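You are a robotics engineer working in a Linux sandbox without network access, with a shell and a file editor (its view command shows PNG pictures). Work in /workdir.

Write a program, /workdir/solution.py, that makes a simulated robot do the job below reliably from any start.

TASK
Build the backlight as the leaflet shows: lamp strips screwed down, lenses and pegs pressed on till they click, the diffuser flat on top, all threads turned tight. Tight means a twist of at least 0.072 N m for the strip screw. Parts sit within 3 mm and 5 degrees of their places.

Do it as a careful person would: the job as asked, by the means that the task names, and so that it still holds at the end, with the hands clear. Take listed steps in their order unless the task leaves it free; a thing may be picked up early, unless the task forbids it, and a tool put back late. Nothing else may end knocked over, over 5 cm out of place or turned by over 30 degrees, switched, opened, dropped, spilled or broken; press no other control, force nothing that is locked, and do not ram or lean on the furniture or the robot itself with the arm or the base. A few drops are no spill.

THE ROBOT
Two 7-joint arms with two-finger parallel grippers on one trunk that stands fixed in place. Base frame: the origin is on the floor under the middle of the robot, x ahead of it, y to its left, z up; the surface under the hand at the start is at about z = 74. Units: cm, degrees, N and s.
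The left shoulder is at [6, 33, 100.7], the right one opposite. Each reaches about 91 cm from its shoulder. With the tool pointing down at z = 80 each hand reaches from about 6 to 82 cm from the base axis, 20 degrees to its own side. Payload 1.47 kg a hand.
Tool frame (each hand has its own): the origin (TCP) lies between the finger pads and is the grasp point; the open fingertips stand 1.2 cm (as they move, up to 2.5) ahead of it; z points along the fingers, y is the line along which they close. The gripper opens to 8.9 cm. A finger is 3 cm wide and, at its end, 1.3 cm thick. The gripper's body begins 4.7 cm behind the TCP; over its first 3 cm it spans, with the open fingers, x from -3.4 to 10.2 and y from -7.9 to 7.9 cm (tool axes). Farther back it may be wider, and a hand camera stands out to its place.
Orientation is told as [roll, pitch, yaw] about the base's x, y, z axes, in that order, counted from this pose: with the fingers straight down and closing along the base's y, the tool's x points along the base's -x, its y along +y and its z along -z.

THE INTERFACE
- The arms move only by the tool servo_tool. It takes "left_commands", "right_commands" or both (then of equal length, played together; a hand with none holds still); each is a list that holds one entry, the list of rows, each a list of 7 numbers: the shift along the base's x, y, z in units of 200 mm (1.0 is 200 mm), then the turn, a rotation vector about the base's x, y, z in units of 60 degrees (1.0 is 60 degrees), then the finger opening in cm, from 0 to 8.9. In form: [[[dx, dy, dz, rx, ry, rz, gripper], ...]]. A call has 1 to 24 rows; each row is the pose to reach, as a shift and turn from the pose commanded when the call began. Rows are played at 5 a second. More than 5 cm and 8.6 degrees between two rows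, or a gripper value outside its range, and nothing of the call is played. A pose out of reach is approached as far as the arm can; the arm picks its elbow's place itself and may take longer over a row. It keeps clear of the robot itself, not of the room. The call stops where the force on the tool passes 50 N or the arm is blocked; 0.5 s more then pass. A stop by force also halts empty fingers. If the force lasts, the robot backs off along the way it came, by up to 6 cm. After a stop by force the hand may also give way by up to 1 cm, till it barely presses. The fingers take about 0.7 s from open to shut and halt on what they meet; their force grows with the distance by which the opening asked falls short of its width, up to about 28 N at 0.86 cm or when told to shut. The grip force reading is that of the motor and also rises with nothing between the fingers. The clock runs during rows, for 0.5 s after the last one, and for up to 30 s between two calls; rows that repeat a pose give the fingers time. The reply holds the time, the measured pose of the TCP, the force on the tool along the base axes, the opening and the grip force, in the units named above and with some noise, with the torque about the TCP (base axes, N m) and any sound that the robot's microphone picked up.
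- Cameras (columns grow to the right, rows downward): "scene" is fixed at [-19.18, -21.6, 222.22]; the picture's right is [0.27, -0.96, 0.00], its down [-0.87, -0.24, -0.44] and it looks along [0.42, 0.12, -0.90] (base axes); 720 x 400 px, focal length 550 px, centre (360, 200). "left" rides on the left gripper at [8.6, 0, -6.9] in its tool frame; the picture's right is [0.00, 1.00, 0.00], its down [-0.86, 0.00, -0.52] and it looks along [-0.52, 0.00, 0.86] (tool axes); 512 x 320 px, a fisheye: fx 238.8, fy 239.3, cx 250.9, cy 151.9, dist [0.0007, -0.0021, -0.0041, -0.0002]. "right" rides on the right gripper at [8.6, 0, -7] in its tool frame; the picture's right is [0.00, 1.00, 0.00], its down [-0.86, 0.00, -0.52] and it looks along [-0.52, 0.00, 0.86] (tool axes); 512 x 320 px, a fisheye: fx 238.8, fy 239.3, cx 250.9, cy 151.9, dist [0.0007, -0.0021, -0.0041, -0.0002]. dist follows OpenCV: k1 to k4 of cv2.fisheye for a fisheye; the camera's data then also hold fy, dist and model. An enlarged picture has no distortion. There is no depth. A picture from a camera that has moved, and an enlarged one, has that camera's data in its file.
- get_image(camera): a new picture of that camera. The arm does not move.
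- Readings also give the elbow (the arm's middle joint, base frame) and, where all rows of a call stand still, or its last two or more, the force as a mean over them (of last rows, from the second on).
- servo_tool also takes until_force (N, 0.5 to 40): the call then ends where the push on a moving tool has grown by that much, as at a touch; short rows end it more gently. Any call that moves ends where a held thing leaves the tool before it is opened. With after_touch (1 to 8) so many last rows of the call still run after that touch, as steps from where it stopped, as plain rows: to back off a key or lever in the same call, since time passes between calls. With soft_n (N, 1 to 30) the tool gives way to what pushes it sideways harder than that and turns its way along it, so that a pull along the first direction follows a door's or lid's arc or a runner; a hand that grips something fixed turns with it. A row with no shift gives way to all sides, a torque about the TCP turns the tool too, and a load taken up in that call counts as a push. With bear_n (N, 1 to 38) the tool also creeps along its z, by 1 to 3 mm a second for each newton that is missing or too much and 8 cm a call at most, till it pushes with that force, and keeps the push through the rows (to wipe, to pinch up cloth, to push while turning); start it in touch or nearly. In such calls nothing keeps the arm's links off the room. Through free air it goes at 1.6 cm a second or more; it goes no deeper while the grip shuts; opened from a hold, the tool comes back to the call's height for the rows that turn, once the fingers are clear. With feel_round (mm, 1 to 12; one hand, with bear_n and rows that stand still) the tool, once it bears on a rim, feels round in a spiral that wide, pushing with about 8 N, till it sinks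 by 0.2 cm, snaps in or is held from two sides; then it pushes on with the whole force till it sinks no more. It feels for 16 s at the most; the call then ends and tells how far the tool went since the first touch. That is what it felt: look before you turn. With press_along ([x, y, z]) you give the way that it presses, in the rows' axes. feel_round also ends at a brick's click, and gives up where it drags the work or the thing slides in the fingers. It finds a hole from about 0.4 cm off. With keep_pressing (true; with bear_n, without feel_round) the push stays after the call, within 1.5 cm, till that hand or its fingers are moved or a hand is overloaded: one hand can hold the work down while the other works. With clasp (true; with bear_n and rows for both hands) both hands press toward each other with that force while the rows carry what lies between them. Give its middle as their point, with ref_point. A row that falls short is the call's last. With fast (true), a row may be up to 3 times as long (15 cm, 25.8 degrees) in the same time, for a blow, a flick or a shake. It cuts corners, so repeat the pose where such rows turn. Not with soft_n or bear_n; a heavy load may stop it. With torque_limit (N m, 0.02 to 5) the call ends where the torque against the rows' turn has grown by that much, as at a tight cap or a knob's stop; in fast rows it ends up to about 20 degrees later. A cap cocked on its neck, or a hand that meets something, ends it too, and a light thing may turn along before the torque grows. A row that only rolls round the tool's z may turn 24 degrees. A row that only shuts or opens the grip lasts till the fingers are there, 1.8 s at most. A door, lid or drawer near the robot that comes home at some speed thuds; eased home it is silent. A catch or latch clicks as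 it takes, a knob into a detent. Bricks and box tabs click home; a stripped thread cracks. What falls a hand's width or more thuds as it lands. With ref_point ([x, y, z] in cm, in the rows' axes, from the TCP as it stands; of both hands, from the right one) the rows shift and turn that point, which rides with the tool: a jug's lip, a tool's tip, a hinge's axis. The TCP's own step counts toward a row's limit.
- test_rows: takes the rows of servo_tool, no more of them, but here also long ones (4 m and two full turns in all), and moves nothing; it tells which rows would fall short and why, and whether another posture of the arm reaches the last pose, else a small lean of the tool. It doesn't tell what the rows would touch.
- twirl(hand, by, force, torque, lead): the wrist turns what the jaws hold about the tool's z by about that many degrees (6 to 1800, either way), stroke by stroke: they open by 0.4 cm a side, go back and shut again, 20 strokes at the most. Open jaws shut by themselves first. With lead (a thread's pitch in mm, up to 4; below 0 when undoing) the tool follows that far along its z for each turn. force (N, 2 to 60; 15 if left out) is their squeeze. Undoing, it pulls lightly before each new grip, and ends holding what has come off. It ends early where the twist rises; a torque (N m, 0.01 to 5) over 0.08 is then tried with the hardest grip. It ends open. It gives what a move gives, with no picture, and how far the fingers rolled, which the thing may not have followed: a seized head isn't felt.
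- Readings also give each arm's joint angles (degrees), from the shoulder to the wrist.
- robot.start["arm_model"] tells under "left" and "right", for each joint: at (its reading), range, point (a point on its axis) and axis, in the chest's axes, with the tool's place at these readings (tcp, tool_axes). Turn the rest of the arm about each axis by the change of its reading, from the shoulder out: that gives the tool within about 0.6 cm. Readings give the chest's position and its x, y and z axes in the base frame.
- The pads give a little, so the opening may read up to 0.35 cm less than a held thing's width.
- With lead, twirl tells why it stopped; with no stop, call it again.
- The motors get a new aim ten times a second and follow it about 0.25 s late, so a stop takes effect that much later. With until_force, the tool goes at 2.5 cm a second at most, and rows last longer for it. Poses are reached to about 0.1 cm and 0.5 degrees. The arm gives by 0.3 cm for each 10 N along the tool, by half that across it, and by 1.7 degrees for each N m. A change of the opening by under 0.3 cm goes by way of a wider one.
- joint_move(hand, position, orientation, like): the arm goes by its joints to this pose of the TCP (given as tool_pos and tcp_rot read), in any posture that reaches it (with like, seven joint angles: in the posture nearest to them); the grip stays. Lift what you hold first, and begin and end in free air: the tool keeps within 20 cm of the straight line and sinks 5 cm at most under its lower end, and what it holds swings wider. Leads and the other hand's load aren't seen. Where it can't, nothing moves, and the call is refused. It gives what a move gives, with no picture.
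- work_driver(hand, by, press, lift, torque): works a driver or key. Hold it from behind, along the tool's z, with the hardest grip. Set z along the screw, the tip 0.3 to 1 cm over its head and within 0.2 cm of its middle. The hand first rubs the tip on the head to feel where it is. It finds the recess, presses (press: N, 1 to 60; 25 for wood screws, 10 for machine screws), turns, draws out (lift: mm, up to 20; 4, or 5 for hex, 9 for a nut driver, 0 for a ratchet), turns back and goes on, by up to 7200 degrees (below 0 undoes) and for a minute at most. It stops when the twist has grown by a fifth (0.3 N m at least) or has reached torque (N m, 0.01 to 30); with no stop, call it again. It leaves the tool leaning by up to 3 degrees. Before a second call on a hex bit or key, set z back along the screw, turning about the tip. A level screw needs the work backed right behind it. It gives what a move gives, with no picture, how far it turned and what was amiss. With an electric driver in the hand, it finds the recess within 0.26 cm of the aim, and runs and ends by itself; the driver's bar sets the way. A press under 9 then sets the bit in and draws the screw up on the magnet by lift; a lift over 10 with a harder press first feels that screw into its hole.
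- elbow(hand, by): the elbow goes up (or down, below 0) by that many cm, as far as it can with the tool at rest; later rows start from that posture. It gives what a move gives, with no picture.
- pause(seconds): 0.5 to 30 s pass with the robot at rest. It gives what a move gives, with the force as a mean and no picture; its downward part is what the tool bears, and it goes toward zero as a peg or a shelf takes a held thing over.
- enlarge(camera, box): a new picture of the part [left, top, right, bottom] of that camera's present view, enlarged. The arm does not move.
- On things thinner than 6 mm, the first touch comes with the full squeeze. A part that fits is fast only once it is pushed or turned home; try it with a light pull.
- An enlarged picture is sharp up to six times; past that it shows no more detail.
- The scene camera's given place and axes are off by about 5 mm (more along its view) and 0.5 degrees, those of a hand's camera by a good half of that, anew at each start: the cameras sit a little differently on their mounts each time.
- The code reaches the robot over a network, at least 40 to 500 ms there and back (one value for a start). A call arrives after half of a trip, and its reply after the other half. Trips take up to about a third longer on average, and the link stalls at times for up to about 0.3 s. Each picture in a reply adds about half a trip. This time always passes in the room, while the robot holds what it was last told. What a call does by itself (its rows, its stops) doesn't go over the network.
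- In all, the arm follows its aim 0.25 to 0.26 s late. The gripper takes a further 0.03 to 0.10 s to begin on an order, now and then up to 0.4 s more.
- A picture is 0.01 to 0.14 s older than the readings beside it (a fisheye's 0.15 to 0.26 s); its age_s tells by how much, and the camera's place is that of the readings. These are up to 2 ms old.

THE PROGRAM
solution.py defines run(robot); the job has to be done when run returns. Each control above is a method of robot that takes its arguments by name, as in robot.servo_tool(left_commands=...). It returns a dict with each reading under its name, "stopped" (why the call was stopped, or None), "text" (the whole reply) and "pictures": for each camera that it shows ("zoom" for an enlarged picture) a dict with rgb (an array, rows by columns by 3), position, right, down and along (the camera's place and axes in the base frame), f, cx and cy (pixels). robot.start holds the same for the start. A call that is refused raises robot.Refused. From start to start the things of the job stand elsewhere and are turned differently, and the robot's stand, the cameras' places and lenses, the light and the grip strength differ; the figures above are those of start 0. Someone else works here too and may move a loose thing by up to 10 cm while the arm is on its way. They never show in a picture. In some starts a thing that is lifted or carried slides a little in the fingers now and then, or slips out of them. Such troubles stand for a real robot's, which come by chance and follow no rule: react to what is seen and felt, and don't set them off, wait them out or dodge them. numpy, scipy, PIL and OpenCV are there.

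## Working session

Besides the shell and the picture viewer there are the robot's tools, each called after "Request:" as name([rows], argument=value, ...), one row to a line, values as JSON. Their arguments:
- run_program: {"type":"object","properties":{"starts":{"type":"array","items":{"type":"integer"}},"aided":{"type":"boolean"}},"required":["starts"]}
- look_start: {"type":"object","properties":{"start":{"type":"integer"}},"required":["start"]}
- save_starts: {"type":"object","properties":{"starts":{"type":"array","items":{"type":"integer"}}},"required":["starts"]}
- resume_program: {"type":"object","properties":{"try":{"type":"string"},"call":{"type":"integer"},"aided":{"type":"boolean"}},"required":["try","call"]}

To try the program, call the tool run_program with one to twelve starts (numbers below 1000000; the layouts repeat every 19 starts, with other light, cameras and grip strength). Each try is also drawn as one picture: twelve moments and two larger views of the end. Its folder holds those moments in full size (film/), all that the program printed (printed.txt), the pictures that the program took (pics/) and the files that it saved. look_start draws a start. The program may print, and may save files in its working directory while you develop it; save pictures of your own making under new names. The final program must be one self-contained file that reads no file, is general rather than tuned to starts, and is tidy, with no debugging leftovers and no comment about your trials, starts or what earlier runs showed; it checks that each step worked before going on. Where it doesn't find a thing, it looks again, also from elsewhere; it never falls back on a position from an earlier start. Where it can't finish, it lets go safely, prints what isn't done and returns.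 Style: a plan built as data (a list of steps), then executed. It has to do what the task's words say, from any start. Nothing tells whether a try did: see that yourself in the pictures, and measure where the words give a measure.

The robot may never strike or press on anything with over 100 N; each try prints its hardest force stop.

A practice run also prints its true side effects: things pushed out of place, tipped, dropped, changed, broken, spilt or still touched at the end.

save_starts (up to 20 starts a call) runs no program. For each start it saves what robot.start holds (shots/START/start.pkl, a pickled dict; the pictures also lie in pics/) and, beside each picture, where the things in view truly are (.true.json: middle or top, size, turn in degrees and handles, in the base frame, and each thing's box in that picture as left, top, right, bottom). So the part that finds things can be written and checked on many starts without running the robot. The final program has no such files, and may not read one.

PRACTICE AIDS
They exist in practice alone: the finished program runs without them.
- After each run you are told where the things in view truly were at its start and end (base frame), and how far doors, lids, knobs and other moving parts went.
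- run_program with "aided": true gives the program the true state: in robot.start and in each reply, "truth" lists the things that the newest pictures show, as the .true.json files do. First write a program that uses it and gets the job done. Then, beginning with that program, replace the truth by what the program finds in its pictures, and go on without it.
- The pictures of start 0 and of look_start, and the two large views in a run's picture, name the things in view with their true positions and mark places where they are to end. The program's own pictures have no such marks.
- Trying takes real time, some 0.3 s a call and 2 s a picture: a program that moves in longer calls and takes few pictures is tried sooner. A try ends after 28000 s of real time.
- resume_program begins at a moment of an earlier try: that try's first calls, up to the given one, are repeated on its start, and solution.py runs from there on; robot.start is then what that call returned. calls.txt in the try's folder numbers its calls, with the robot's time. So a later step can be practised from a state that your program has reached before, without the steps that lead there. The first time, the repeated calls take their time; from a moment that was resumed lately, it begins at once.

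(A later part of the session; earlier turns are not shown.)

```bash
cd /workdir; cat src/final/a_vision.py src/final/b_things.py
```

```text
"""Builds the television backlight: strips, screws, lenses, pegs and diffuser.

Things are found by fitting their edges to the hand cameras' pictures. The job is a list of steps
(see make_plan); each step checks its own result and is tried again after a mishap.
Lengths are in cm, angles in degrees and forces in N.
"""
from contextlib import suppress
from dataclasses import dataclass, field

import cv2
import numpy as np
from scipy.optimize import least_squares, minimize
from scipy.spatial.transform import Rotation

X, Y, Z = np.eye(3)


class Mishap(Exception):
    """A step did not go as it should."""


def check(condition, trouble):
    if not condition:
        raise Mishap(trouble)


# ---------------------------------------------------------------- geometry

def unit(v):
    return v / np.linalg.norm(v, axis=-1, keepdims=True)


def wrap(angle, near=0.0):
    """The same angle, within half a turn of `near`."""
    return near + (angle - near + 180) % 360 - 180


def heading(angle):
    angle = np.radians(angle)
    return np.stack([np.cos(angle), np.sin(angle), 0 * angle], axis=-1)


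def bearing(v):
    return np.degrees(np.arctan2(v[1], v[0]))


def apart(a, b):
    """Distance as seen from above."""
    return np.linalg.norm(np.asarray(a)[..., :2] - np.asarray(b)[..., :2], axis=-1)


def turn(vector):
    return Rotation.from_rotvec(vector, degrees=True).as_matrix()


class Frame:
    """A place and three axes (the columns of `axes`)."""

    def __init__(self, at=(0, 0, 0), axes=np.eye(3)):
        self.at, self.axes = np.array(at, float), axes

    def __call__(self, points):
        return self.at + np.asarray(points) @ self.axes.T

    def __matmul__(self, other):
        return Frame(self(other.at), self.axes @ other.axes)

    def local(self, points):
        return (np.asarray(points) - self.at) @ self.axes

    def inverse(self):
        return Frame(self.local([0, 0, 0]), self.axes.T)

    def moved(self, shift=(0, 0, 0), rotation=(0, 0, 0)):
        return Frame(self.at + shift, turn(rotation) @ self.axes)

    @property
    def yaw(self):
        return bearing(self.axes[:, 0])

    @property
    def tilt(self):
        return float(np.degrees(np.arccos(np.clip(self.axes[2, 2], -1, 1))))


# ---------------------------------------------------------------- shapes

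class Drawing:
    """Fixed edges: straight pieces, and level circles given as (x, y, z, radius)."""

    def __init__(self, lines=(), circles=(), pitch=0.5):
        points, tangents = [], []
        for a, b in np.array(lines, float):
            count = int(np.ceil(np.linalg.norm(b - a) / pitch))
            points += list(a + np.outer((np.arange(count) + 0.5) / count, b - a))
            tangents += [unit(b - a)] * count
        for *centre, radius in circles:
            points += [centre + radius * heading(a) for a in range(0, 360, 15)]
            tangents += [heading(a + 90) for a in range(0, 360, 15)]
        self.points, self.tangents = np.array(points), np.array(tangents)

    def edges(self, eye):
        return self.points, self.tangents


class Turned:
    """A body of revolution about z, given by its profile of (radius, height) from the bottom up."""

    def __init__(self, profile):
        self.r, self.h = np.array(profile, float).T

    def edges(self, eye, count=48):
        """Points and tangents of the rims and outlines that show from `eye`."""
        r, h, dr, dh = self.r, self.h, np.diff(self.r), np.diff(self.h)
        toward, distance = bearing(eye), apart(eye, [0, 0])
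        angles = np.arange(count) * 360 / count
        spokes = heading(toward + angles)
        limit = dh * r[:-1] + dr * (eye[2] - h[:-1])
        facing = np.outer(dh * distance, np.cos(np.radians(angles))) > limit[:, None]
        points, tangents = [], []
        for i in range(1, len(r) - 1):
            shown = (facing[i - 1] | facing[i]) & (np.arange(count) % round(r.max() / r[i]) == 0)
            points += list(spokes[shown] * r[i] + Z * h[i])
            tangents += list(np.cross(Z, spokes[shown]))
        for i in np.flatnonzero(abs(limit) < abs(dh * distance)):
            graze = np.degrees(np.arccos(limit[i] / (dh[i] * distance)))
            foreshortened = np.hypot(dr[i], dh[i]) * distance / np.linalg.norm(eye)
            pieces = round(foreshortened * count / (2 * np.pi * r.max()))
            for spoke in heading(toward + graze), heading(toward - graze):
                for share in (np.arange(pieces) + 0.5) / max(pieces, 1):
                    points.append(spoke * (r[i] + share * dr[i]) + Z * (h[i] + share * dh[i]))
                    tangents.append(unit(spoke * dr[i] + Z * dh[i]))
        points, tangents = np.array(points), np.array(tangents)
        rays = points + unit(eye - points) * np.linspace(0.03, 3, 60)[:, None, None]
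        body = np.interp(rays[..., 2], h + np.arange(len(h)) * 1e-6, r, 0, 0)
        clear = (apart(rays, [0, 0]) > body - 0.02).all(axis=0)
        return points[clear], tangents[clear]


def chain(corners, z):
    return [((*a, z), (*b, z)) for a, b in zip(corners, corners[1:])]


def rectangle(half_x, half_y, z):
    return chain([(half_x, half_y), (-half_x, half_y), (-half_x, -half_y), (half_x, -half_y),
                  (half_x, half_y)], z)


# ---------------------------------------------------------------- pictures

def sample(image, pixels):
    flat = np.reshape(pixels, (-1, pixels.shape[-2], 2)).astype(np.float32)
    values = cv2.remap(image, flat[..., 0], flat[..., 1], cv2.INTER_LINEAR)
    return values.reshape(*pixels.shape[:-1], -1)


class View:
    """A picture and its camera; `fix` (a shift and a turn) corrects how the camera is mounted."""

    FAINT = 0.03  # an edge with this contrast counts half

    def __init__(self, picture, fix=np.zeros(6)):
        self.picture, self.rgb, self.tensors = picture, picture["rgb"], {}
        axes = np.c_[picture["right"], picture["down"], picture["along"]]
        self.camera = Frame(picture["position"], axes) @ Frame(fix[:3], turn(fix[3:]))

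    def project(self, points):
        p, seen = self.picture, self.camera.local(points)
        if p.get("model") == "fisheye":
            off_axis = apart(seen, [0, 0]) + 1e-9
            angle = np.arctan2(off_axis, seen[..., 2])
            scale = angle * np.polyval([*p["dist"][::-1], 1], angle ** 2) / off_axis
            return seen[..., :2] * scale[..., None] * [p["f"], p["fy"]] + [p["cx"], p["cy"]]
        return seen[..., :2] / np.maximum(seen[..., 2:], 0.1) * p["f"] + [p["cx"], p["cy"]]

    def cast(self, pixels, z):
        """The points at height z that these pixels of an undistorted picture show."""
        p = self.picture
        flat = (np.asarray(pixels, float) - [p["cx"], p["cy"]]) / p["f"]
        rays = np.concatenate([flat, np.ones_like(flat[..., :1])], axis=-1) @ self.camera.axes.T
        return self.camera.at + rays * (z - self.camera.at[2]) / rays[..., 2:]

    def scale(self, point):
        """Pixels per cm at this point."""
        return self.picture["f"] / np.linalg.norm(point - self.camera.at)

    def shows(self, points, margin=0):
        pixels, size = self.project(points), np.array(self.rgb.shape[1::-1])
        return ((pixels > margin) & (pixels < size - 1 - margin)).all(axis=-1)

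    def from_above(self, centre, size, grain):
        """The square round `centre` as a camera at the same place would see it, looking down."""
        eye, count = self.camera.at, int(size / grain)
        cx, cy = (count - 1) / 2 + (eye - centre)[:2] * [1, -1] / grain
        flat = View(dict(rgb=None, position=eye, right=X, down=-Y, along=-Z,
                         f=(eye[2] - centre[2]) / grain, cx=cx, cy=cy))
        ground = flat.cast(np.mgrid[:count, :count].T, centre[2])
        blur = max(0.3, 0.4 * grain * self.scale(centre))
        flat.rgb = sample(cv2.GaussianBlur(self.rgb, (0, 0), blur), self.project(ground))
        return flat

    def tensor(self, blur):
        """For each pixel: the edge's doubled direction (two numbers) and its squared contrast."""
        if blur not in self.tensors:
            shade = cv2.GaussianBlur(np.log(self.rgb.astype(np.float32) + 20), (0, 0), blur)
            gx, gy = (cv2.Sobel(shade, -1, *d) * (0.31 * blur) for d in ((1, 0), (0, 1)))
            parts = gx * gx - gy * gy, 2 * gx * gy, gx * gx + gy * gy
            self.tensors[blur] = np.dstack([part.mean(axis=2) for part in parts]).astype("f")
        return self.tensors[blur]

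    def trace(self, points, tangents):
        """Where these edges lie in the picture, and the doubled directions of their normals."""
        pixels = self.project(points)
        dx, dy = unit(self.project(points + 0.01 * tangents) - pixels).T
        return pixels, np.c_[dy * dy - dx * dx, -2 * dx * dy]

    def contrast(self, points, tangents, blur):
        """How strong an edge the picture has along each of these edges."""
        pixels, normals = self.trace(points, tangents)
        found = sample(self.tensor(blur), pixels)
        return np.sqrt(np.abs(found[:, 2] + (found[:, :2] * normals).sum(axis=1)) / 2)

    def match(self, shape, frame):
        """From 0 (chance) to 1: how well the picture's edges run along those of the shape."""
        points, tangents = shape.edges(frame.local(self.camera.at))
        shown = self.shows(frame(points))
        if shown.mean() < 0.3:
            return 0.0
        pixels, normals = self.trace(frame(points[shown]), tangents[shown] @ frame.axes.T)
        found = sample(self.tensor(1.5), pixels)
        return np.mean((found[:, :2] * normals).sum(axis=1) / (found[:, 2] + self.FAINT ** 2))


def search(view, shape, postures, centre, size, grain, least):
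    """Where in the square round `centre` the shape may be: (match, frame), the best first."""
    outlines = [shape.edges(Frame(centre, axes).local(view.camera.at)) for axes in postures]
    reach = int(max(np.linalg.norm(points, axis=1).max() for points, _ in outlines) / grain) + 4
    flat = view.from_above(centre, size + 2 * reach * grain, grain)
    tensor = flat.tensor(1.0)
    directions = tensor[..., :2] / (tensor[..., 2:] + np.float32(View.FAINT ** 2))
    maps = []
    for axes, (points, tangents) in zip(postures, outlines):
        pixels, normals = flat.trace(centre + points @ axes.T, tangents @ axes.T)
        columns, rows = np.rint(pixels - flat.project(centre) + reach).astype(int).T
        stencil = np.zeros((2 * reach + 1, 2 * reach + 1, 2), np.float32)
        np.add.at(stencil, (rows.clip(0, 2 * reach), columns.clip(0, 2 * reach)), normals)
        maps.append(cv2.matchTemplate(directions, stencil / len(points), cv2.TM_CCORR))
    best, which = np.max(maps, axis=0), np.argmax(maps, axis=0)
    peaks = np.argwhere((best >= cv2.dilate(best, np.ones((7, 7)))) & (best > least))
    found = [(best[row, column],
              Frame(flat.cast([column + reach, row + reach], centre[2]),
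                    postures[which[row, column]])) for row, column in peaks]
    return sorted(found, key=lambda item: -item[0])


def refine(views, shape, frame, shifts=(X, Y), turns=(), blurs=(4.0, 2.0, 1.2)):
    """Moves the frame along `shifts` and about `turns` till the shape's edges fit the views."""
    for blur in blurs:
        outlines = [shape.edges(frame.local(view.camera.at)) for view in views]
        step = blur / min(view.scale(frame.at) for view in views)
        lever = np.radians(np.linalg.norm(outlines[0][0], axis=1).max())
        basis = step * np.array([[*s, 0, 0, 0] for s in shifts]
                                + [[0, 0, 0, *(t / lever)] for t in turns])

        def misfit(amounts):
            trial = frame.moved(*np.split(amounts @ basis, 2))
            edges = [view.contrast(trial(points), tangents @ trial.axes.T, blur)
                     for view, (points, tangents) in zip(views, outlines)]
            return 1e-3 * amounts @ amounts - np.mean([np.log(e + 0.03).mean() for e in edges])

        simplex = np.vstack([np.zeros(len(basis)), 0.7 * np.eye(len(basis))])
        options = dict(initial_simplex=simplex, xatol=0.04, fatol=1.0)
        best = minimize(misfit, simplex[0], method="Nelder-Mead", options=options).x
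        frame = frame.moved(*np.split(best @ basis, 2))
    return frame

# ---------------------------------------------------------------- the things of the job

# The pan's frame lies on the middle of its floor; x runs toward the strips' connectors.
PAN_HALF, PAN_WALL = (18.05, 11.3), 1.3
PAN_FLOOR = 0.88  # above the table
PAN_RIM, PAN_GUIDES = 2.32, 3.2  # above the floor
LANES = (4.5, -4.5)
LEDS = (-10.0, -3.6, 3.6, 10.0)
PINS = (-13.2, 12.0)
PEG_HOLES = (-12.5, -4.5, 4.5, 12.5)
PAN_HOLES = [(0, y, 0) for y in LANES] + [(x, 0, 0) for x in PEG_HOLES]
STRIP_WIDTH, STRIP_TOP, LED_TOP = 1.8, 0.2, 0.46
CONNECTOR, CONNECTOR_WIDTH = Frame([13.75, 0, 0.12]), 1.5  # where fingertips take it
DIFFUSER_HALF, DIFFUSER_THICKNESS = (17.45, 10.7), 0.2


def rim_piece(x, y):
    """The top of the pan's wall at one corner, up to the notches in the sides next to it."""
    outer, inner = PAN_HALF, np.subtract(PAN_HALF, PAN_WALL)
    corners = [(2.5, inner[1]), inner, (inner[0], 2.5), (outer[0], 2.5), outer, (2.5, outer[1])]
    return chain(np.multiply(corners + corners[:1] * (y < 0), [x, y]).tolist(), PAN_RIM)


PAN = Drawing([line for x in (1, -1) for y in (1, -1) for line in rim_piece(x, y)])
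HOLE = Drawing(circles=[(0, 0, 0, 0.25)])
LED = Drawing(circles=[(0, 0, 0, 0.36)])
# The frames of a strip and of the diffuser lie on the middles of their upper faces.
STRIP = Drawing(rectangle(14.5, STRIP_WIDTH / 2, 0), [(x, 0, 0, 0.25) for x in (0, *PINS)]
                + [(x, 0, LED_TOP - STRIP_TOP, 0.36) for x in LEDS])
DIFFUSER = Drawing(rectangle(*DIFFUSER_HALF, 0))


class Part(Turned):
    """A sort of small part. Its frame lies on its axis, in the middle of its widest piece."""

    def __init__(self, name, profile, tint, brightness, bite, mark, mark_z, seat_z):
        r, h = np.array(profile).T
        body = h[r == r.max()]
        super().__init__(np.c_[r, h - body.mean()])
        self.name, self.radius, self.foot = name, r.max(), body.mean()
        self.half_body = np.ptp(body) / 2
        self.tint, self.brightness = tint, brightness  # log of red and of blue to green; green
        self.bite = bite  # how far the fingertips reach past the frame
        self.mark, self.mark_z = mark, mark_z  # what shows where it goes, and how high in the pan
        self.seat_z = seat_z + self.foot  # the height of its frame in the pan when it is home

    def depth(self, frame):
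        """How far its lowest point lies under its frame."""
        tilt = np.radians(frame.tilt)
        return (self.r * np.sin(tilt) - self.h * np.cos(tilt)).max()

    def covers(self, points, margin):
        """Which of these points, given in its frame, lie within the margin of it."""
        heights = self.h + np.arange(len(self.h)) * 1e-6
        radii = [np.interp(points[:, 2] + d, heights, self.r, -9, -9) for d in (-margin, 0, margin)]
        return apart(points, [0, 0]) < np.max(radii, axis=0) + margin

    def likeness(self, view, frame):
        """The match of the edges, less what is wrong with the colour."""
        spots = self.radius * np.linspace(0.3, 0.85, 36)[:, None] * heading(np.arange(36) * 50)
        colour = np.median(sample(view.rgb, view.project(frame(spots))), axis=0)
        red, green, blue = np.log(colour + 10)
        low, high = np.log(np.add(self.brightness, 10))
        wrong = apart([red - green, blue - green], self.tint) + max(0, low - green, green - high)
        return view.match(self, frame) - 3 * max(0, wrong - 0.13)


LENS = Part("lens", [(0, 0), (0.88, 0), (0.88, 0.68), (0.745, 0.86), (0, 0.86)],
            tint=(-0.09, 0.0), brightness=(70, 255), bite=0.08,
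            mark=LED, mark_z=LED_TOP, seat_z=STRIP_TOP)
PEG = Part("peg", [(0, 0), (0.25, 0), (0.25, 0.6), (0.65, 0.6), (0.65, 1.5), (0.29, 1.5),
                   (0.07, 2.8), (0, 2.8)],
           tint=(0.11, -0.39), brightness=(50, 255), bite=0.25,
           mark=HOLE, mark_z=0, seat_z=-0.6)
SCREW = Part("screw", [(0, 0), (0.25, 0), (0.25, 0.65), (0.44, 0.65), (0.44, 1.0), (0.35, 1.1),
                       (0.28, 1.1), (0, 1.1)],
             tint=(-0.02, 0.02), brightness=(0, 75), bite=0.22,
             mark=HOLE, mark_z=STRIP_TOP, seat_z=STRIP_TOP - 0.65)


def spun(first, last, step):
    return [turn(Z * angle) for angle in np.arange(first, last, step)]


UPRIGHT, INVERTED = [np.eye(3)], [turn(X * 180)]
LEANING = [axes @ turn(Y * 20) for axes in spun(0, 360, 45)]
LYING = [axes @ turn(Y * 90) for axes in spun(0, 360, 20)]
ANY_POSTURE = UPRIGHT + INVERTED + LYING


def is_upright(frame):
    return frame.tilt < 40


def is_standing(frame):
    """Upright or upside down."""
    return abs(frame.tilt - 90) > 50
```

```bash
cd /workdir; cat src/final/c_arm.py src/final/d_job.py
```

```text
# ---------------------------------------------------------------- an arm

OPEN = 8.9
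FINGER_HALF_WIDTH, FINGER_THICKNESS = 1.6, 0.9
FLIP = np.diag([1.0, -1.0, -1.0])


def tip_length(opening):
    """How far the fingertips stand ahead of the TCP."""
    return 5.5 * np.sqrt(1 - ((opening - 1.8) / 11) ** 2) - 3.0


def downward(at, yaw):
    """The tool pointing down, with its camera on the side toward `yaw`."""
    return Frame(at, turn(Z * yaw) @ FLIP)


class Arm:
    """Moves one arm. A pose is x, y, z, roll, pitch and a yaw that counts the wrist's windings."""

    WRIST_RANGE = 155  # either way, with the tool pointing down

    def __init__(self, robot, side):
        self.robot, self.side, self.sign = robot, side, 1 if side == "left" else -1
        self.shoulder = np.array([6.0, 33.0 * self.sign, 100.7])
        self.fix = np.zeros(6)  # the correction of its camera's mounting
        self.grip = OPEN
        self.load = self.held = None  # the shape in the fingers, and its frame in the tool's
        self.lean = 0  # the tool's lean at which that thing can be set down
        self.clicked = False
        self.read(robot.start)
        self.eye = View(robot.get_image(camera=side)["pictures"][side])
        self.eye.camera = self.tool.inverse() @ self.eye.camera

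    def read(self, reply):
        self.reply = reply  #D
        names = "tool_pos", "tcp_rot", "joint angles", "opening", "contact_force"
        at, angles, joints, self.opening, self.force = (reply[f"{self.side}_{n}"] for n in names)
        turned = Rotation.from_euler("xyz", angles, degrees=True).as_matrix()
        self.tool = Frame(at, turned @ np.diag([-1.0, 1.0, -1.0]))
        self.pose = self.pose_of(self.tool, self.sign * joints[6])
        self.clicked |= "heard: snap" in reply["text"]

    def outward(self, point):
        return bearing(point - self.shoulder)

    def pose_of(self, tool, winding=None):
        """The wrist is wound least with the tool down, but far round with the hand lying flat."""
        roll, pitch, yaw = Rotation.from_matrix(tool.axes @ FLIP).as_euler("xyz", degrees=True)
        if winding is None:
            winding = 170 * self.sign * (abs(roll) > 30)
        return np.r_[tool.at, roll, pitch, wrap(yaw, self.outward(tool.at) + winding)]

    def margin(self, *points):
        """By how much the worst of these points lies within the reach of the upright tool."""
        distance = apart(points, self.shoulder)
        return min(distance.min() - 23, 71 - distance.max())

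    def can_face(self, tool):
        return abs(wrap(tool.yaw - self.outward(tool.at))) < self.WRIST_RANGE

    def rows(self, poses, grips=None):
        turns = Rotation.from_euler("xyz", np.array(poses)[:, 3:], degrees=True)
        turns = turns * Rotation.from_euler("xyz", self.pose[3:], degrees=True).inv()
        shifts = np.array(poses)[:, :3] - self.pose[:3]
        grips = grips or [self.grip] * len(poses)
        rows = np.c_[shifts / 20, turns.as_rotvec(degrees=True) / 60, grips]
        return {f"{self.side}_commands": [rows.tolist()]}

    def servo(self, poses, grips=None, **options):
        """Plays one call; tells whether it ended at the force or the torque that was asked."""
        try:
            reply = self.robot.servo_tool(**self.rows(poses, grips), **options)
        except self.robot.Refused as refusal:
            raise Mishap(f"the {self.side} arm's move was refused: {refusal}")
        self.read(reply)
        self.say(options) if options or reply["stopped"] or "heard" in reply["text"] else None  #D
        dropped = "left the tool" in reply["text"]
        if self.load and (dropped or self.opening < self.grip + 0.1):
            self.load = None
            raise Mishap(f"the {self.side} hand lost what it held")
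        if dropped:  # the robot tells late of a loss that is known already
            return self.servo(poses, grips, **options)
        check(not reply["stopped"] or "asked" in reply["stopped"], reply["stopped"])
        return bool(reply["stopped"])

    def follow(self, stops, step=4.5, swing=8.0, rest=1, **options):
        """Goes through these poses; tells whether it ended early, as `options` ask."""
        while True:
            poses = [self.pose]
            for stop in stops:
                change = stop - poses[-1]
                count = max(0.5, np.linalg.norm(change[:3]) / step, abs(change[3:]).sum() / swing)
                poses += list(np.linspace(poses[-1], stop, int(np.ceil(count)) + 1)[1:])
            poses = poses[1:] + poses[-1:] * rest
            batch, stops = (poses, []) if len(poses) <= 24 else (poses[:20], poses[20:len(poses) - rest])
            if self.servo(batch, **options):
                return True
            miss = batch[-1] - self.pose
            check(np.linalg.norm(miss[:3]) < 2 and abs(wrap(miss[3:])).max() < 20,
                  f"the {self.side} arm fell short")
            if not stops:
                return False

    def move(self, *tools, **options):
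        return self.follow([self.pose_of(tool) for tool in tools], **options)

    def shift(self, vector, **options):
        return self.follow([self.pose + np.r_[vector, 0, 0, 0]], **options)

    def route(self, tool, height):
        """Up to `height` at least, across with little lean and wide of the shoulder, and down."""
        end = self.pose_of(tool)
        start, over = self.pose.copy(), end.copy()
        top = max(start[2], end[2], height)
        start[2], over[2] = np.clip([start[2] + 6, end[2] + 6], height, top)
        first, last = (np.r_[p[:4], np.clip(p[4], -20, 1), p[5]] for p in (start, over))
        middle = np.r_[(first + last)[:2] / 2, top, (first + last)[3:] / 2]
        lack = min(32, apart([start, over], self.shoulder).mean()) - apart(middle, self.shoulder)
        middle[:3] += heading(self.outward(middle[:3])) * max(0, lack)
        stops = [start, first, middle, last, over, end]
        return [a for a, b in zip(stops, stops[1:]) if (a != b).any()] + [end]

    def travel(self, tool, height, grip=None):
        self.grip = self.grip if grip is None else grip
        self.follow(self.route(tool, height), rest=2)

    def carry(self, tool, height):
        self.follow(self.route(tool, height), step=3, rest=2)

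    def reaches(self, *tools):
        """Asks the robot whether the arm can go to the first pose and on through the others."""
        stops = [self.pose, *self.route(tools[0], 0), *map(self.pose_of, tools[1:])]
        poses = [pose for a, b in zip(stops, stops[1:]) for pose in np.linspace(a, b, 4)[1:]]
        reply = self.robot.test_rows(**self.rows(poses))
        return "would fall short" not in reply["text"]

    def settle(self, tool, within=0.05):
        """Creeps onto the pose, since the joints stick a little."""
        for _ in range(6):
            miss = self.pose_of(tool) - self.pose
            if np.linalg.norm(miss * [1, 1, 0.5, 0.05, 0.05, 0.1]) < within:
                break
            self.follow([self.pose + 0.6 * miss], rest=0)
        log("   settled", _, self.pose_of(tool) - self.pose)  #D
        check(np.linalg.norm(tool.at - self.tool.at) < 0.25, f"the {self.side} arm is held up")

    def set_grip(self, opening):
        self.grip = opening
        self.servo([self.pose] * 3)

    def grasp(self, shape, frame, width):
        """Shuts on the thing at `frame`, which the fingers then centre."""
        self.held = self.tool.inverse() @ frame
        self.held.at[1] *= abs(self.held.at[1]) > 0.3
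        self.set_grip(max(0, width - 1.0))
        log("   grasp", self.opening, width, self.held.at)  #D
        if abs(self.opening - width) > min(0.2, width / 2):
            self.release(width + 1.0)
            raise Mishap("the fingers did not shut on the thing as they should")
        self.load = shape

    def lift(self):
        if self.shift(Z * 3, step=1.0, until_force=4.5):
            self.release(self.opening + 1.0)
            raise Mishap("it does not come loose")

    def release(self, opening):
        self.load = None
        self.set_grip(opening)

    def zoom(self, point, size):
        """An enlarged picture of about `size` cm round the point."""
        point = self.tool.local(point)
        middle, half = self.eye.project(point), max(16, size * self.eye.scale(point) / 2)
        limits = np.tile(self.eye.rgb.shape[1::-1], 2)
        box = np.rint(np.r_[middle - half, middle + half].clip(0, limits)).astype(int)
        check((box[2:] - box[:2]).min() > 10, "the place to look at is out of sight")
        reply = self.robot.enlarge(camera=self.side, box=box.tolist())
        return View(reply["pictures"]["zoom"], self.fix)

    def peer(self, point, distance):
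        """Brings the camera straight over the point, with the wrist at a comfortable place."""
        def effort(yaw):
            wrist = point - 11 * heading(yaw)
            return (max(0, abs(apart(wrist, self.shoulder) - 47) - 9) + max(0, 30 - wrist[0])
                    + abs(yaw - self.pose[5]) / 60)

        yaw = min(self.outward(point) + np.arange(-120, 121, 15), key=effort)
        axes = turn(Z * yaw) @ turn(Y * -19) @ FLIP
        tool = Frame(point + Z * distance - axes @ self.eye.camera.at, axes)
        self.travel(tool, 0, None if self.load else OPEN)

    def park(self):
        spot = self.shoulder + [24, 22 * self.sign, 0]
        self.travel(downward(spot, self.outward(spot)), 0)


# ---------------------------------------------------------------- the workplace

@dataclass
class Sighting:
    shape: object
    frame: Frame
    likeness: float
    blocked: list = field(default_factory=list)  # where the fingertips were kept from going


def sight(view, shape, frame, size, least, postures=UPRIGHT):
    """The shape's frame in the square round where it is expected, or None."""
    grain = 1.6 / view.scale(frame.at)
    found = search(view, shape, [axes @ frame.axes for axes in postures], frame.at, size, grain, 0.2)
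    fits = [refine([view], shape, guess, turns=[Z] * (len(postures) > 1), blurs=(2.0, 1.2))
            for _, guess in found[:3]]
    best = max(fits, key=lambda fit: view.match(shape, fit), default=None)
    note("sight", [view], shape, best, frame) if size != 2.4 else None  #D
    return best if best and view.match(shape, best) > least else None


def with_slope(views, shape, frame):
    """The frame of a long thing, with its height and slope refined if that fits clearly better."""
    fits = [frame] + [refine(views, shape, frame, (X, Y, Z), [frame.axes[:, 1], Z], blurs)
                      for blurs in ((2.0, 1.2), (4.0, 2.0, 1.2))]
    return max(fits, key=lambda fit: views[-1].match(shape, fit) + 0.05 * (fit is frame))


def fit_part(views, part, frame):
    """Refines a part's frame, either way round; leaning or upside down only if that fits better."""
    shifts = (X, Y, Z) if len(views) > 1 else (X, Y)
    fits = []
    for guess in frame, frame @ Frame(axes=INVERTED[0]):
        if is_standing(guess):
            plumb = Frame(guess.at, (UPRIGHT if is_upright(guess) else INVERTED)[0])
            fits.append(refine(views, part, plumb, shifts))
        if is_upright(guess):
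            fits.append(refine(views, part, guess, shifts, (X, Y), (6.0, 3.0, 1.5)))
        if not is_standing(guess):
            turns = [Z, unit(np.cross(Z, guess.axes[:, 2]))][:len(views)]
            fits.append(refine(views, part, guess, shifts, turns))
    log("      fits", [(round(fit.tilt), round(np.mean([view.match(part, fit) for view in views]), 2).item()) for fit in fits]) if len(views) > 1 else None  #D
    return max(fits, key=lambda fit: np.mean([view.match(part, fit) for view in views]) - doubt(fit))


def doubt(frame):
    """By how much a part must fit better in this posture than upright."""
    return np.interp(frame.tilt, [0, 1, 7, 40, 180], [0, 1, 0.08, 0.05, 0.04])


def identify(view, part, ground):
    """The frame of such a part near this point of the ground, however it lies, or None."""
    fits = []
    for postures in UPRIGHT, LEANING, LYING:
        middle = ground + Z * part.depth(Frame(axes=postures[0]))
        fits += [fit_part([view], part, guess)
                 for _, guess in search(view, part, postures, middle, 3, 0.035, 0.3)[:1]]
    best = max(fits, key=lambda fit: part.likeness(view, fit) - doubt(fit), default=None)
    note("identify", [view], part, best)  #D
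    return best if best and part.likeness(view, best) > 0.55 else None


def crossing(views, points):
    """The point nearest to the lines of sight from each view through its point."""
    across = [np.eye(3) - np.outer(ray, ray)
              for ray in (unit(point - view.camera.at) for view, point in zip(views, points))]
    return np.linalg.solve(sum(across), sum(a @ point for a, point in zip(across, points)))


class Bench:
    """Knows where things are, and finds them."""

    def __init__(self, robot):
        self.robot = robot
        self.left, self.right = self.arms = Arm(robot, "left"), Arm(robot, "right")
        self.active = None
        self.table = 74.0
        self.pan = None
        self.trouble = None  # where the last mishap happened
        self.wanted = {STRIP: len(LANES), SCREW: len(LANES), LENS: len(LANES) * len(LEDS),
                       PEG: len(PEG_HOLES)}
        self.fitted = []  # shapes, with their places in the pan
        self.sightings, self.mistaken, self.surveys = [], [], 0

    @property
    def clear_height(self):
        """The height of the TCP at which the fingers and their load pass over everything."""
        return self.table + 8.0

    def use(self, arm):
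        """Parks the other arm, if that one was at work."""
        for other in self.arms:
            if other is not arm and self.active in (other, None):
                other.park()
        self.active = arm
        return arm

    def arm_for(self, *points):
        """The arm that reaches these points best; the one at work, if it does so easily."""
        return max(self.arms, key=lambda arm: min(arm.margin(*points), 5) + (arm is self.active))

    def look_down(self, point, distance):
        """Brings the camera of an empty hand straight over the point; gives that arm."""
        arm = self.arm_for(point)
        arm = self.use(self.other(arm) if arm.load else arm)
        arm.peer(point, distance)
        return arm

    def other(self, arm):
        return self.left if arm is self.right else self.right

    def locate(self, shape, postures, first, height):
        """The frame of a large thing that lies at about this height over the table.

        After a mishap it is looked for in the pan and where that was; then from over `first`, and
        then all over the table.
        """
        lookouts = sorted(([x, y] for x in (36, 52) for y in range(-60, 61, 20)),
                          key=lambda spot: apart(spot, first))
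        for spot in ([] if self.trouble is None else [self.pan.at, self.trouble]) + [first, *lookouts]:
            spot = np.r_[spot[:2], self.table]
            view = self.look_down(spot, 37).zoom(spot, 48)
            fits = [refine([view], shape, frame, turns=[Z], blurs=(2.0, 1.2)) for _, frame in
                    search(view, shape, postures, spot + Z * height, 30, 0.2, 0.25)[:6]]
            fits = [fit for fit in fits if not self.is_taken(shape, fit.at)]
            best = max(fits, key=lambda fit: view.match(shape, fit), default=None)
            if best and shape is not PAN:
                best = with_slope([view], shape, best)
            note("locate", [view], shape, best)  #D
            if best and view.match(shape, best) > 0.55:
                return best
        raise Mishap("it was not found")

    def marks(self):
        """The round things that show in the pan: fitted parts, and the holes that are still open."""
        parts = [(*(place + Z * shape.half_body), shape.radius)
                 for shape, place in self.fitted if shape is not STRIP]
        holes = [(*hole, 0.25) for hole in PAN_HOLES if all(apart(hole, part) > 1 for part in parts)]
        marks = Drawing(circles=parts + holes)
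        marks.name = "PAN_MARKS"  #D
        return marks

    def find_pan(self):
        """Finds the pan's rim in a wide view, then the marks on its floor in a close one."""
        self.trouble = None
        pan = self.locate(PAN, spun(-135, -44, 2), self.pan.at if self.pan else (42, -14), PAN_FLOOR)
        view = self.active.zoom(pan.at, 28)
        self.pan = sight(view, self.marks(), pan, 4, 0.4, spun(-1, 1.1, 0.5)) or pan
        return view

    def feel_floor(self):
        """Takes the heights from a touch on the pan's floor."""
        arm = self.use(self.arm_for(self.pan.at))
        arm.travel(downward(self.pan.at + Z * 4.5, arm.outward(self.pan.at)), self.clear_height, 0)
        check(arm.shift(Z * -4, step=0.2, until_force=3), "the pan's floor was not felt")
        floor = arm.tool.at[2] - tip_length(arm.opening)
        log("floor", floor)  #D
        arm.shift(Z * 5)
        self.table, self.pan.at[2] = floor - PAN_FLOOR, floor

    def calibrate(self, arm):
        """Corrects the mounting of the arm's camera by the pan's holes, seen from several sides."""
        self.use(arm)
        seen = []
        for along, height, side in (-4, 18, 0), (-1, 9, 0), (-6, 9, 100), (-11, 9, 0), (-6, 9, -100):
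            middle = self.pan([along, 0, 0])
            arm.travel(downward(middle + Z * height, arm.outward(middle) + side), 0, OPEN)
            view = arm.zoom(middle, 17)
            for hole in PAN_HOLES:
                if view.shows(self.pan(hole), margin=30):
                    found = sight(view, HOLE, Frame(self.pan(hole)), 2.4, 0.6)
                    seen += [(view, hole, view.project(found.at))] if found else []
        check(len(seen) >= 12, f"the {arm.side} camera saw too few of the pan's holes")

        def pan_of(x):
            return self.pan.moved([x[6], x[7], 0], Z * x[8])

        def misfits(x):
            errors = [(View(view.picture, x[:6]).project(pan_of(x)(hole)) - pixel)
                      / view.scale(self.pan(hole)) / 0.02 for view, hole, pixel in seen]
            return np.r_[np.ravel(errors), x[:6] / 0.4]

        fit = least_squares(misfits, least_squares(misfits, np.zeros(9)).x, loss="cauchy")
        log("calibrated", arm.side, len(seen), fit.x, np.sort(abs(fit.fun))[[len(fit.fun) // 2, -5, -1]] * 0.02)  #D
        check(np.median(abs(fit.fun)) < 2, f"the {arm.side} camera's pictures disagree")
        arm.fix, self.pan = fit.x[:6], pan_of(fit.x)

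    def is_taken(self, shape, point):
        """Whether what is seen there is a fitted part, or something that was mistaken for one."""
        known = [(fitted, self.pan(place)) for fitted, place in self.fitted] + self.mistaken
        return any(other is shape and apart(point, at) < (3 if shape is STRIP else 0.8)
                   for other, at in known)

    def is_known(self, shape, point):
        return self.is_taken(shape, point) or any(
            s.shape is shape and apart(s.frame.at, point) < 1.3 for s in self.sightings)

    def scan(self, spot, postures):
        """Looks for loose parts round a spot of the table, in four enlarged pictures."""
        spot = np.r_[spot[:2], self.table]
        arm = self.look_down(spot, 32)
        for tile in [spot + [x, y, 0] for x in (-6.7, 6.7) for y in (-6.7, 6.7)]:
            view = arm.zoom(tile, 18)
            for part in filter(self.wanted.get, (SCREW, LENS, PEG)):
                middle = np.r_[tile[:2], self.ground(tile) + part.foot]
                hits = search(view, part, postures, middle, 15, part.radius / 11, 0.45)
                for _, frame in sorted(hits, key=lambda hit: -part.likeness(view, hit[1]))[:8]:
                    if not self.is_known(part, frame.at) and part.likeness(view, frame) > 0.3:
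                        turns = [] if is_standing(frame) else [Z]
                        frame = refine([view], part, frame, turns=turns, blurs=[1.5])
                        likeness = part.likeness(view, frame) - 2 * doubt(frame)
                        note("scan", [view], part, frame) if likeness > 0.5 else None  #D
                        self.sightings += [Sighting(part, frame, likeness)] * int(likeness > 0.5)

    def survey(self):
        """Scans the table till all parts are seen; the next time from other places, and harder."""
        shift = [(0, 0), (-4, 8), (3, -8)][self.surveys % 3]
        postures = ANY_POSTURE if self.surveys else UPRIGHT
        self.surveys += 1
        self.sightings, self.mistaken = [], []
        for x, beside in (33, 16), (33, 40), (59, 40), (59, 16), (59, -8), (33, -8), (33, -32), (59, -32):
            self.scan(np.add([x, self.pan.at[1] + beside], shift), postures)
            sure = [s.shape for s in self.sightings if s.likeness > 0.68]
            if all(sure.count(part) >= self.wanted[part] for part in (SCREW, LENS, PEG)):
                break
        report(self)  #D

    def next_sighting(self, shape):
        """Of the likeliest sightings: one in the pan, where it is in the way, or the leftmost."""
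        def likeliest():
            ranked = sorted((s for s in self.sightings if s.shape is shape), key=lambda s: -s.likeness)
            return [s for s in ranked[:self.wanted[shape]] if s.likeness > ranked[0].likeness - 0.3]

        if not likeliest():
            self.survey()
        check(likeliest(), "no loose one was found")
        return max(likeliest(), key=lambda s: (self.in_pan(s.frame.at), s.frame.at[1]))

    def in_pan(self, point):
        return bool((abs(self.pan.local(point)[:2]) < PAN_HALF).all())

    def in_wall(self, points):
        """Which of these points lie in the pan's wall, taken as high as its corner guides."""
        points = self.pan.local(points)
        beyond = (abs(points[:, :2]) - PAN_HALF).max(axis=1)
        return (beyond > -PAN_WALL) & (beyond < 0) & (points[:, 2] < PAN_GUIDES)

    def ground(self, point):
        """About how high a thing stands there."""
        return self.pan.at[2] if self.in_pan(point) else self.table + 0.2

    def forget(self, sighting):
        self.sightings = [s for s in self.sightings if s.shape is not sighting.shape
                          or apart(s.frame.at, sighting.frame.at) > 1.3]

    def confirm(self, sighting, frame):
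        """Notes where the thing is now; if it isn't there, it is not to be looked for there again."""
        if frame is None:
            self.forget(sighting)
            self.mistaken.append((sighting.shape, sighting.frame.at))
            raise Mishap("it is not where it was seen")
        sighting.frame = frame
        return frame
```

```bash
cd /workdir; cat src/final/e_take.py
```

```text
# ---------------------------------------------------------------- taking a small part

HOVER = 3.5  # how far the hand stands back to look at what it will take or where that goes
PLAY = 0.8  # by how much the fingers open wider than the thing between them
BAY = (-8.5, 0, 0)  # a free piece of the pan's floor that both hands reach
TUMBLE_LEAN = -70
STEM_WIDTH = 0.5
STEM_GAP = 0.45  # fingers come down round a stem this far from the body, then slide up to it


@dataclass
class Grasp:
    tool: Frame
    width: float
    lean: float
    purpose: str  # "fit", "move", "tumble" or "hand over"
    cost: float


def leaning(yaw, lean):
    """The axes of a tool whose back leans toward its camera, which is on the side toward `yaw`."""
    return turn(Z * yaw) @ turn(Y * lean) @ FLIP


def pinching(frame, yaw, lean, offset, bite):
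    """The tool with the frame's origin `offset` from the pads' middle and `bite` behind their ends."""
    up = frame.axes[:, 2]
    side = unit(np.cross(up, heading(yaw)))
    axes = np.c_[np.cross(side, up), side, up] @ leaning(0, lean)
    return Frame(frame.at, axes) @ Frame([-offset, 0, bite - tip_length(2)])


def back(tool, distance):
    return tool @ Frame(Z * -distance)


def fingertips(tool, width):
    """The four outer corners of the fingers' ends, open round a thing of this width."""
    half = (width + PLAY) / 2 + FINGER_THICKNESS
    return tool([[x, y, tip_length(2)] for x in (-FINGER_HALF_WIDTH, FINGER_HALF_WIDTH)
                 for y in (-half, half)])


def finger_skin(tool, width):
    """Points close round the ends and the narrow sides of the open fingers."""
    edge, inner, outer = FINGER_HALF_WIDTH + 0.15, width / 2 - 0.15, (width + PLAY) / 2 + 0.15
    ends = np.mgrid[-edge:edge:36j, inner:outer + FINGER_THICKNESS:15j, 0:0:1j].reshape(3, -1).T
    sides = np.mgrid[-edge:edge:2j, inner:outer + 1.3:9j, -5:-0.3:24j].reshape(3, -1).T
    finger = np.vstack([ends, sides]) + Z * tip_length(2)
    return tool(np.vstack([finger, finger * [1, -1, 1]]))


def is_lying_with_stem(part, frame):
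    return part is not LENS and not is_standing(frame)


def grasps_of(part, frame, side):
    """The ways for that side's hand to take the part as it lies.

    Upright, it can be fitted at once unless the hand has to lean to get at it. The left hand takes
    a lying peg or screw by its stem to hand it over; the right one tumbles whatever else is not
    upright. Either may also just move it to the bay.
    """
    top, level, width = bearing(frame.axes[:, 2]), Frame(frame.at), 2 * part.radius
    grasps = []

    def add(frame, yaws, holds, width, purpose, cost):
        grasps.extend(Grasp(pinching(frame, yaw, lean, offset, bite), width, lean, purpose,
                            cost + 0.3 * abs(offset) - lean / 100)
                      for yaw in yaws for lean, offset, bite in holds)

    bite = part.bite if is_standing(frame) else 0.32
    straight = [(0, offset, bite) for offset in np.linspace(-1.2, 1.2, 9)]
    by_corner = [(lean, -1.3, 0.3) for lean in (-25, -45)]
    yaws = range(0, 360, 10) if is_standing(frame) else (top, top + 180)
    if is_upright(frame):
        add(frame, yaws, straight, width, "fit", 0)
        add(frame, yaws, by_corner, width, "move", 0.5)
        return grasps
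    add(level, yaws, straight + by_corner, width, "move", 1.5)
    if not is_standing(frame):
        middle = Frame(frame(Z * (part.h[0] + part.h[-1]) / 2))
        add(middle, (top + 90, top - 90), straight + by_corner, np.ptp(part.h), "move", 2.5)
    if is_lying_with_stem(part, frame) and side == "left":
        offset = -(FINGER_HALF_WIDTH + STEM_GAP + part.half_body)
        add(level, [top + 180], [(0, offset, 0.32)], STEM_WIDTH, "hand over", -0.5)
    if not is_lying_with_stem(part, frame) and side == "right":
        add(level, yaws if is_standing(frame) else [top], [(0, -1.2, 0.35)], width, "tumble", -0.5)
    return grasps


class Picker(Bench):
    """Gets small parts into a hand, upright, wherever and however they lie."""

    def examine(self, arm, sighting):
        """Looks at the part from straight above, and notes how it lies."""
        part, at = sighting.shape, sighting.frame.at
        arm.peer(at, 24)
        view = arm.zoom(at, 9)
        found = identify(view, part, np.r_[at[:2], self.ground(at)])
        self.confirm(sighting, found if found and not self.is_taken(part, found.at) else None)
        return view

    def risk(self, arm, view, sighting, grasp):
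        """Grows with the edges that show under the fingers, and with what else speaks against it."""
        part, frame, tool = sighting.shape, sighting.frame, grasp.tool
        skin = finger_skin(tool, grasp.width)
        height = skin[:, 2] - self.table
        aside = ~part.covers(frame.local(skin * [1, 1, 0] + Z * frame.at[2]), 0.2)
        edges = np.sqrt(sample(view.tensor(2.0), view.project(skin))[:, 2])
        edges = np.clip(edges - 0.04, 0, 0.2) * np.interp(height, [0.85, 1, 2, 3.5], [1, 0.5, 0.25, 0])
        clutter = 30 * np.mean((edges * aside) ** 3) ** (1 / 3)

        on_wall = self.in_wall(skin).mean()
        along, across, _ = self.pan.local(frame.at)
        hand = tool([[x, y, -7] for x, y in ((11, -3), (11, 3), (-3.4, -8.6), (-3.4, 8.6),
                                             (3.4, -8.6), (3.4, 8.6))] + [[0, 0, -20]])
        near_leaflet = abs(along) < 26 and across > PAN_HALF[1]
        overhang = max(0, hand[:, 0].max() - frame.at[0] - 6.5) * near_leaflet

        tips = fingertips(tool, grasp.width)
        scrape = max(0, frame.at[2] - part.depth(frame) - tips[:, 2].min())
        tried = sum(0.7 * (grasp.lean == 0) + 4 * np.exp(-apart(tips[:, None], other).min(axis=1).mean())
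                    for other in sighting.blocked)
        stretch = max(0, -arm.margin(hand[-1])) / 2 + abs(arm.pose_of(tool)[5] - arm.pose[5]) / 900
        return grasp.cost + clutter + 20 * np.sqrt(on_wall) + overhang + 5 * scrape + tried + stretch

    def choose_grasp(self, arm, view, sighting):
        grasps = [grasp for grasp in grasps_of(sighting.shape, sighting.frame, arm.side)
                  if arm.can_face(grasp.tool)]
        grasps.sort(key=lambda grasp: self.risk(arm, view, sighting, grasp))
        refused = []
        for grasp in grasps:
            pose = arm.pose_of(grasp.tool)
            if all(abs(pose - other)[3:].sum() > 5 for other in refused):
                if arm.reaches(back(grasp.tool, HOVER), grasp.tool):
                    log("   grasp", grasp.purpose, "yaw", grasp.tool.yaw, "lean", grasp.lean, "offset", grasp.tool.local(sighting.frame.at)[0], "w", grasp.width, "risk", self.risk(arm, view, sighting, grasp), "refused", len(refused))  #D
                    return grasp
                refused.append(pose)
        raise Mishap("the hand cannot get at it")

    def reach_in(self, arm, tool):
        """From hovering to the grasp; tells by how much something kept the fingers from it."""
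        if not arm.move(back(tool, 1.5), step=1.0, until_force=4):
            arm.settle(back(tool, 1.5), within=0.07)
            if not arm.move(tool, step=0.3, until_force=3):
                arm.settle(tool, within=0.07)
        return arm.tool.local(tool.at)[2]

    def pick(self, arm, sighting):
        """Takes the part up, by another grasp if the fingers meet something; gives that grasp."""
        part, view = sighting.shape, self.examine(arm, sighting)
        for _ in range(6):
            seen, grasp = sighting.frame, self.choose_grasp(arm, view, sighting)
            arm.travel(back(grasp.tool, HOVER), self.clear_height, grasp.width + PLAY)
            views = [view, arm.zoom(seen.at, 6.5)]
            near = self.confirm(sighting, sight(views[1], part, seen, 3, 0.25))
            middle = crossing(views, [seen.at, near.at])
            check(apart(middle, seen.at) < 0.35, "it was moved while the hand came")
            frame = sighting.frame = fit_part(views, part, Frame(middle, seen.axes))
            note("hover", views, part, frame, seen)  #D
            if frame.axes[:, 2] @ seen.axes[:, 2] < np.cos(np.radians(7)):
                continue
            tool = grasp.tool.moved(frame.at - seen.at)
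            tips = fingertips(tool, grasp.width)
            tool = tool.moved(Z * max(0, frame.at[2] - part.depth(frame) + 0.1 - tips[:, 2].min()))
            if self.reach_in(arm, tool) < 0.13:
                self.forget(sighting)
                if grasp.purpose == "hand over":
                    arm.set_grip(STEM_WIDTH + 0.4)
                    arm.settle(tool @ Frame(X * -STEM_GAP), within=0.07)
                arm.grasp(part, frame, grasp.width)
                arm.lean = grasp.lean
                arm.lift()
                return grasp
            log("   blocked", arm.tool.local(tool.at), fingertips(arm.tool, grasp.width)[:, 2].min())  #D
            sighting.blocked.append(tips)
            arm.move(back(tool, HOVER), step=1.5)
        raise Mishap("the fingers met something beside it")

    def set_down(self, arm):
        """Puts the held part down in the bay; a lying one so that either hand can take it."""
        part, bay = arm.load, self.pan(BAY)

        def awkwardness(yaw):
            top = leaning(yaw, arm.lean) @ arm.held.axes[:, 2]
            if arm.lean == TUMBLE_LEAN:
                return abs(wrap(yaw - self.pan.yaw - 180))
            return abs(wrap(bearing(top) - 70)) if abs(top[2]) < 0.7 else abs(yaw - arm.outward(bay))

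        axes = leaning(min(arm.outward(bay) + np.arange(-135, 136, 5), key=awkwardness), arm.lean)
        arm.carry(Frame(bay + Z * 3.5 - axes @ arm.held.at, axes), self.clear_height)
        arm.shift(Z * -1.8, step=1.0, until_force=3) or arm.shift(Z * -2, step=0.12, until_force=2)
        self.sightings.append(Sighting(part, arm.tool @ arm.held, 1.0))
        arm.release(arm.opening + PLAY)
        arm.move(back(arm.tool, 4), step=1.5)

    def hand_over(self):
        """The left hand holds a part by its stem; the right one takes it by its body."""
        giver, taker, part = self.left, self.right, self.left.load
        axes = leaning(90, 45)
        giver.carry(Frame([40, 0, self.table + 13] - axes @ giver.held.at, axes), self.table + 13)
        frame = giver.tool @ giver.held
        tool = pinching(frame, -90, 0, 0, part.bite)
        self.active = None
        taker.travel(back(tool, 9), 0, 2 * part.radius + PLAY)
        taker.move(back(tool, HOVER), step=2)
        view = taker.zoom(frame.at, 6)
        near = sight(view, part, frame, 1.6, 0.25)
        check(near, "it has slid in the fingers")
        shift = tool.axes[:, 1] * ((near.at - frame.at) @ tool.axes[:, 1])
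        check(self.reach_in(taker, tool.moved(shift)) < 0.2, "the hands met")
        taker.grasp(part, frame.moved(shift), 2 * part.radius)
        taker.lean = 0
        giver.release(STEM_WIDTH + 1.5)
        giver.move(back(giver.tool, 8), step=2)
        return self.use(taker)

    def fetch(self, part, goal):
        """Gets one such part, upright, into a hand that reaches the goal; gives that arm."""
        for _ in range(6):
            sighting = self.next_sighting(part)
            frame = sighting.frame
            arm = (self.arm_for(frame.at, goal) if is_upright(frame)
                   else self.left if is_lying_with_stem(part, frame) else self.right)
            arm = self.use(arm if arm.margin(frame.at) > 0 else self.arm_for(frame.at))
            purpose = self.pick(arm, sighting).purpose
            if purpose == "hand over":
                return self.hand_over()
            if purpose == "fit" and (arm.margin(goal) > 0 or arm is self.arm_for(goal)):
                return arm
            if purpose == "tumble":
                arm.lean = TUMBLE_LEAN
            self.set_down(arm)
        raise Mishap("it would not stand upright")
```

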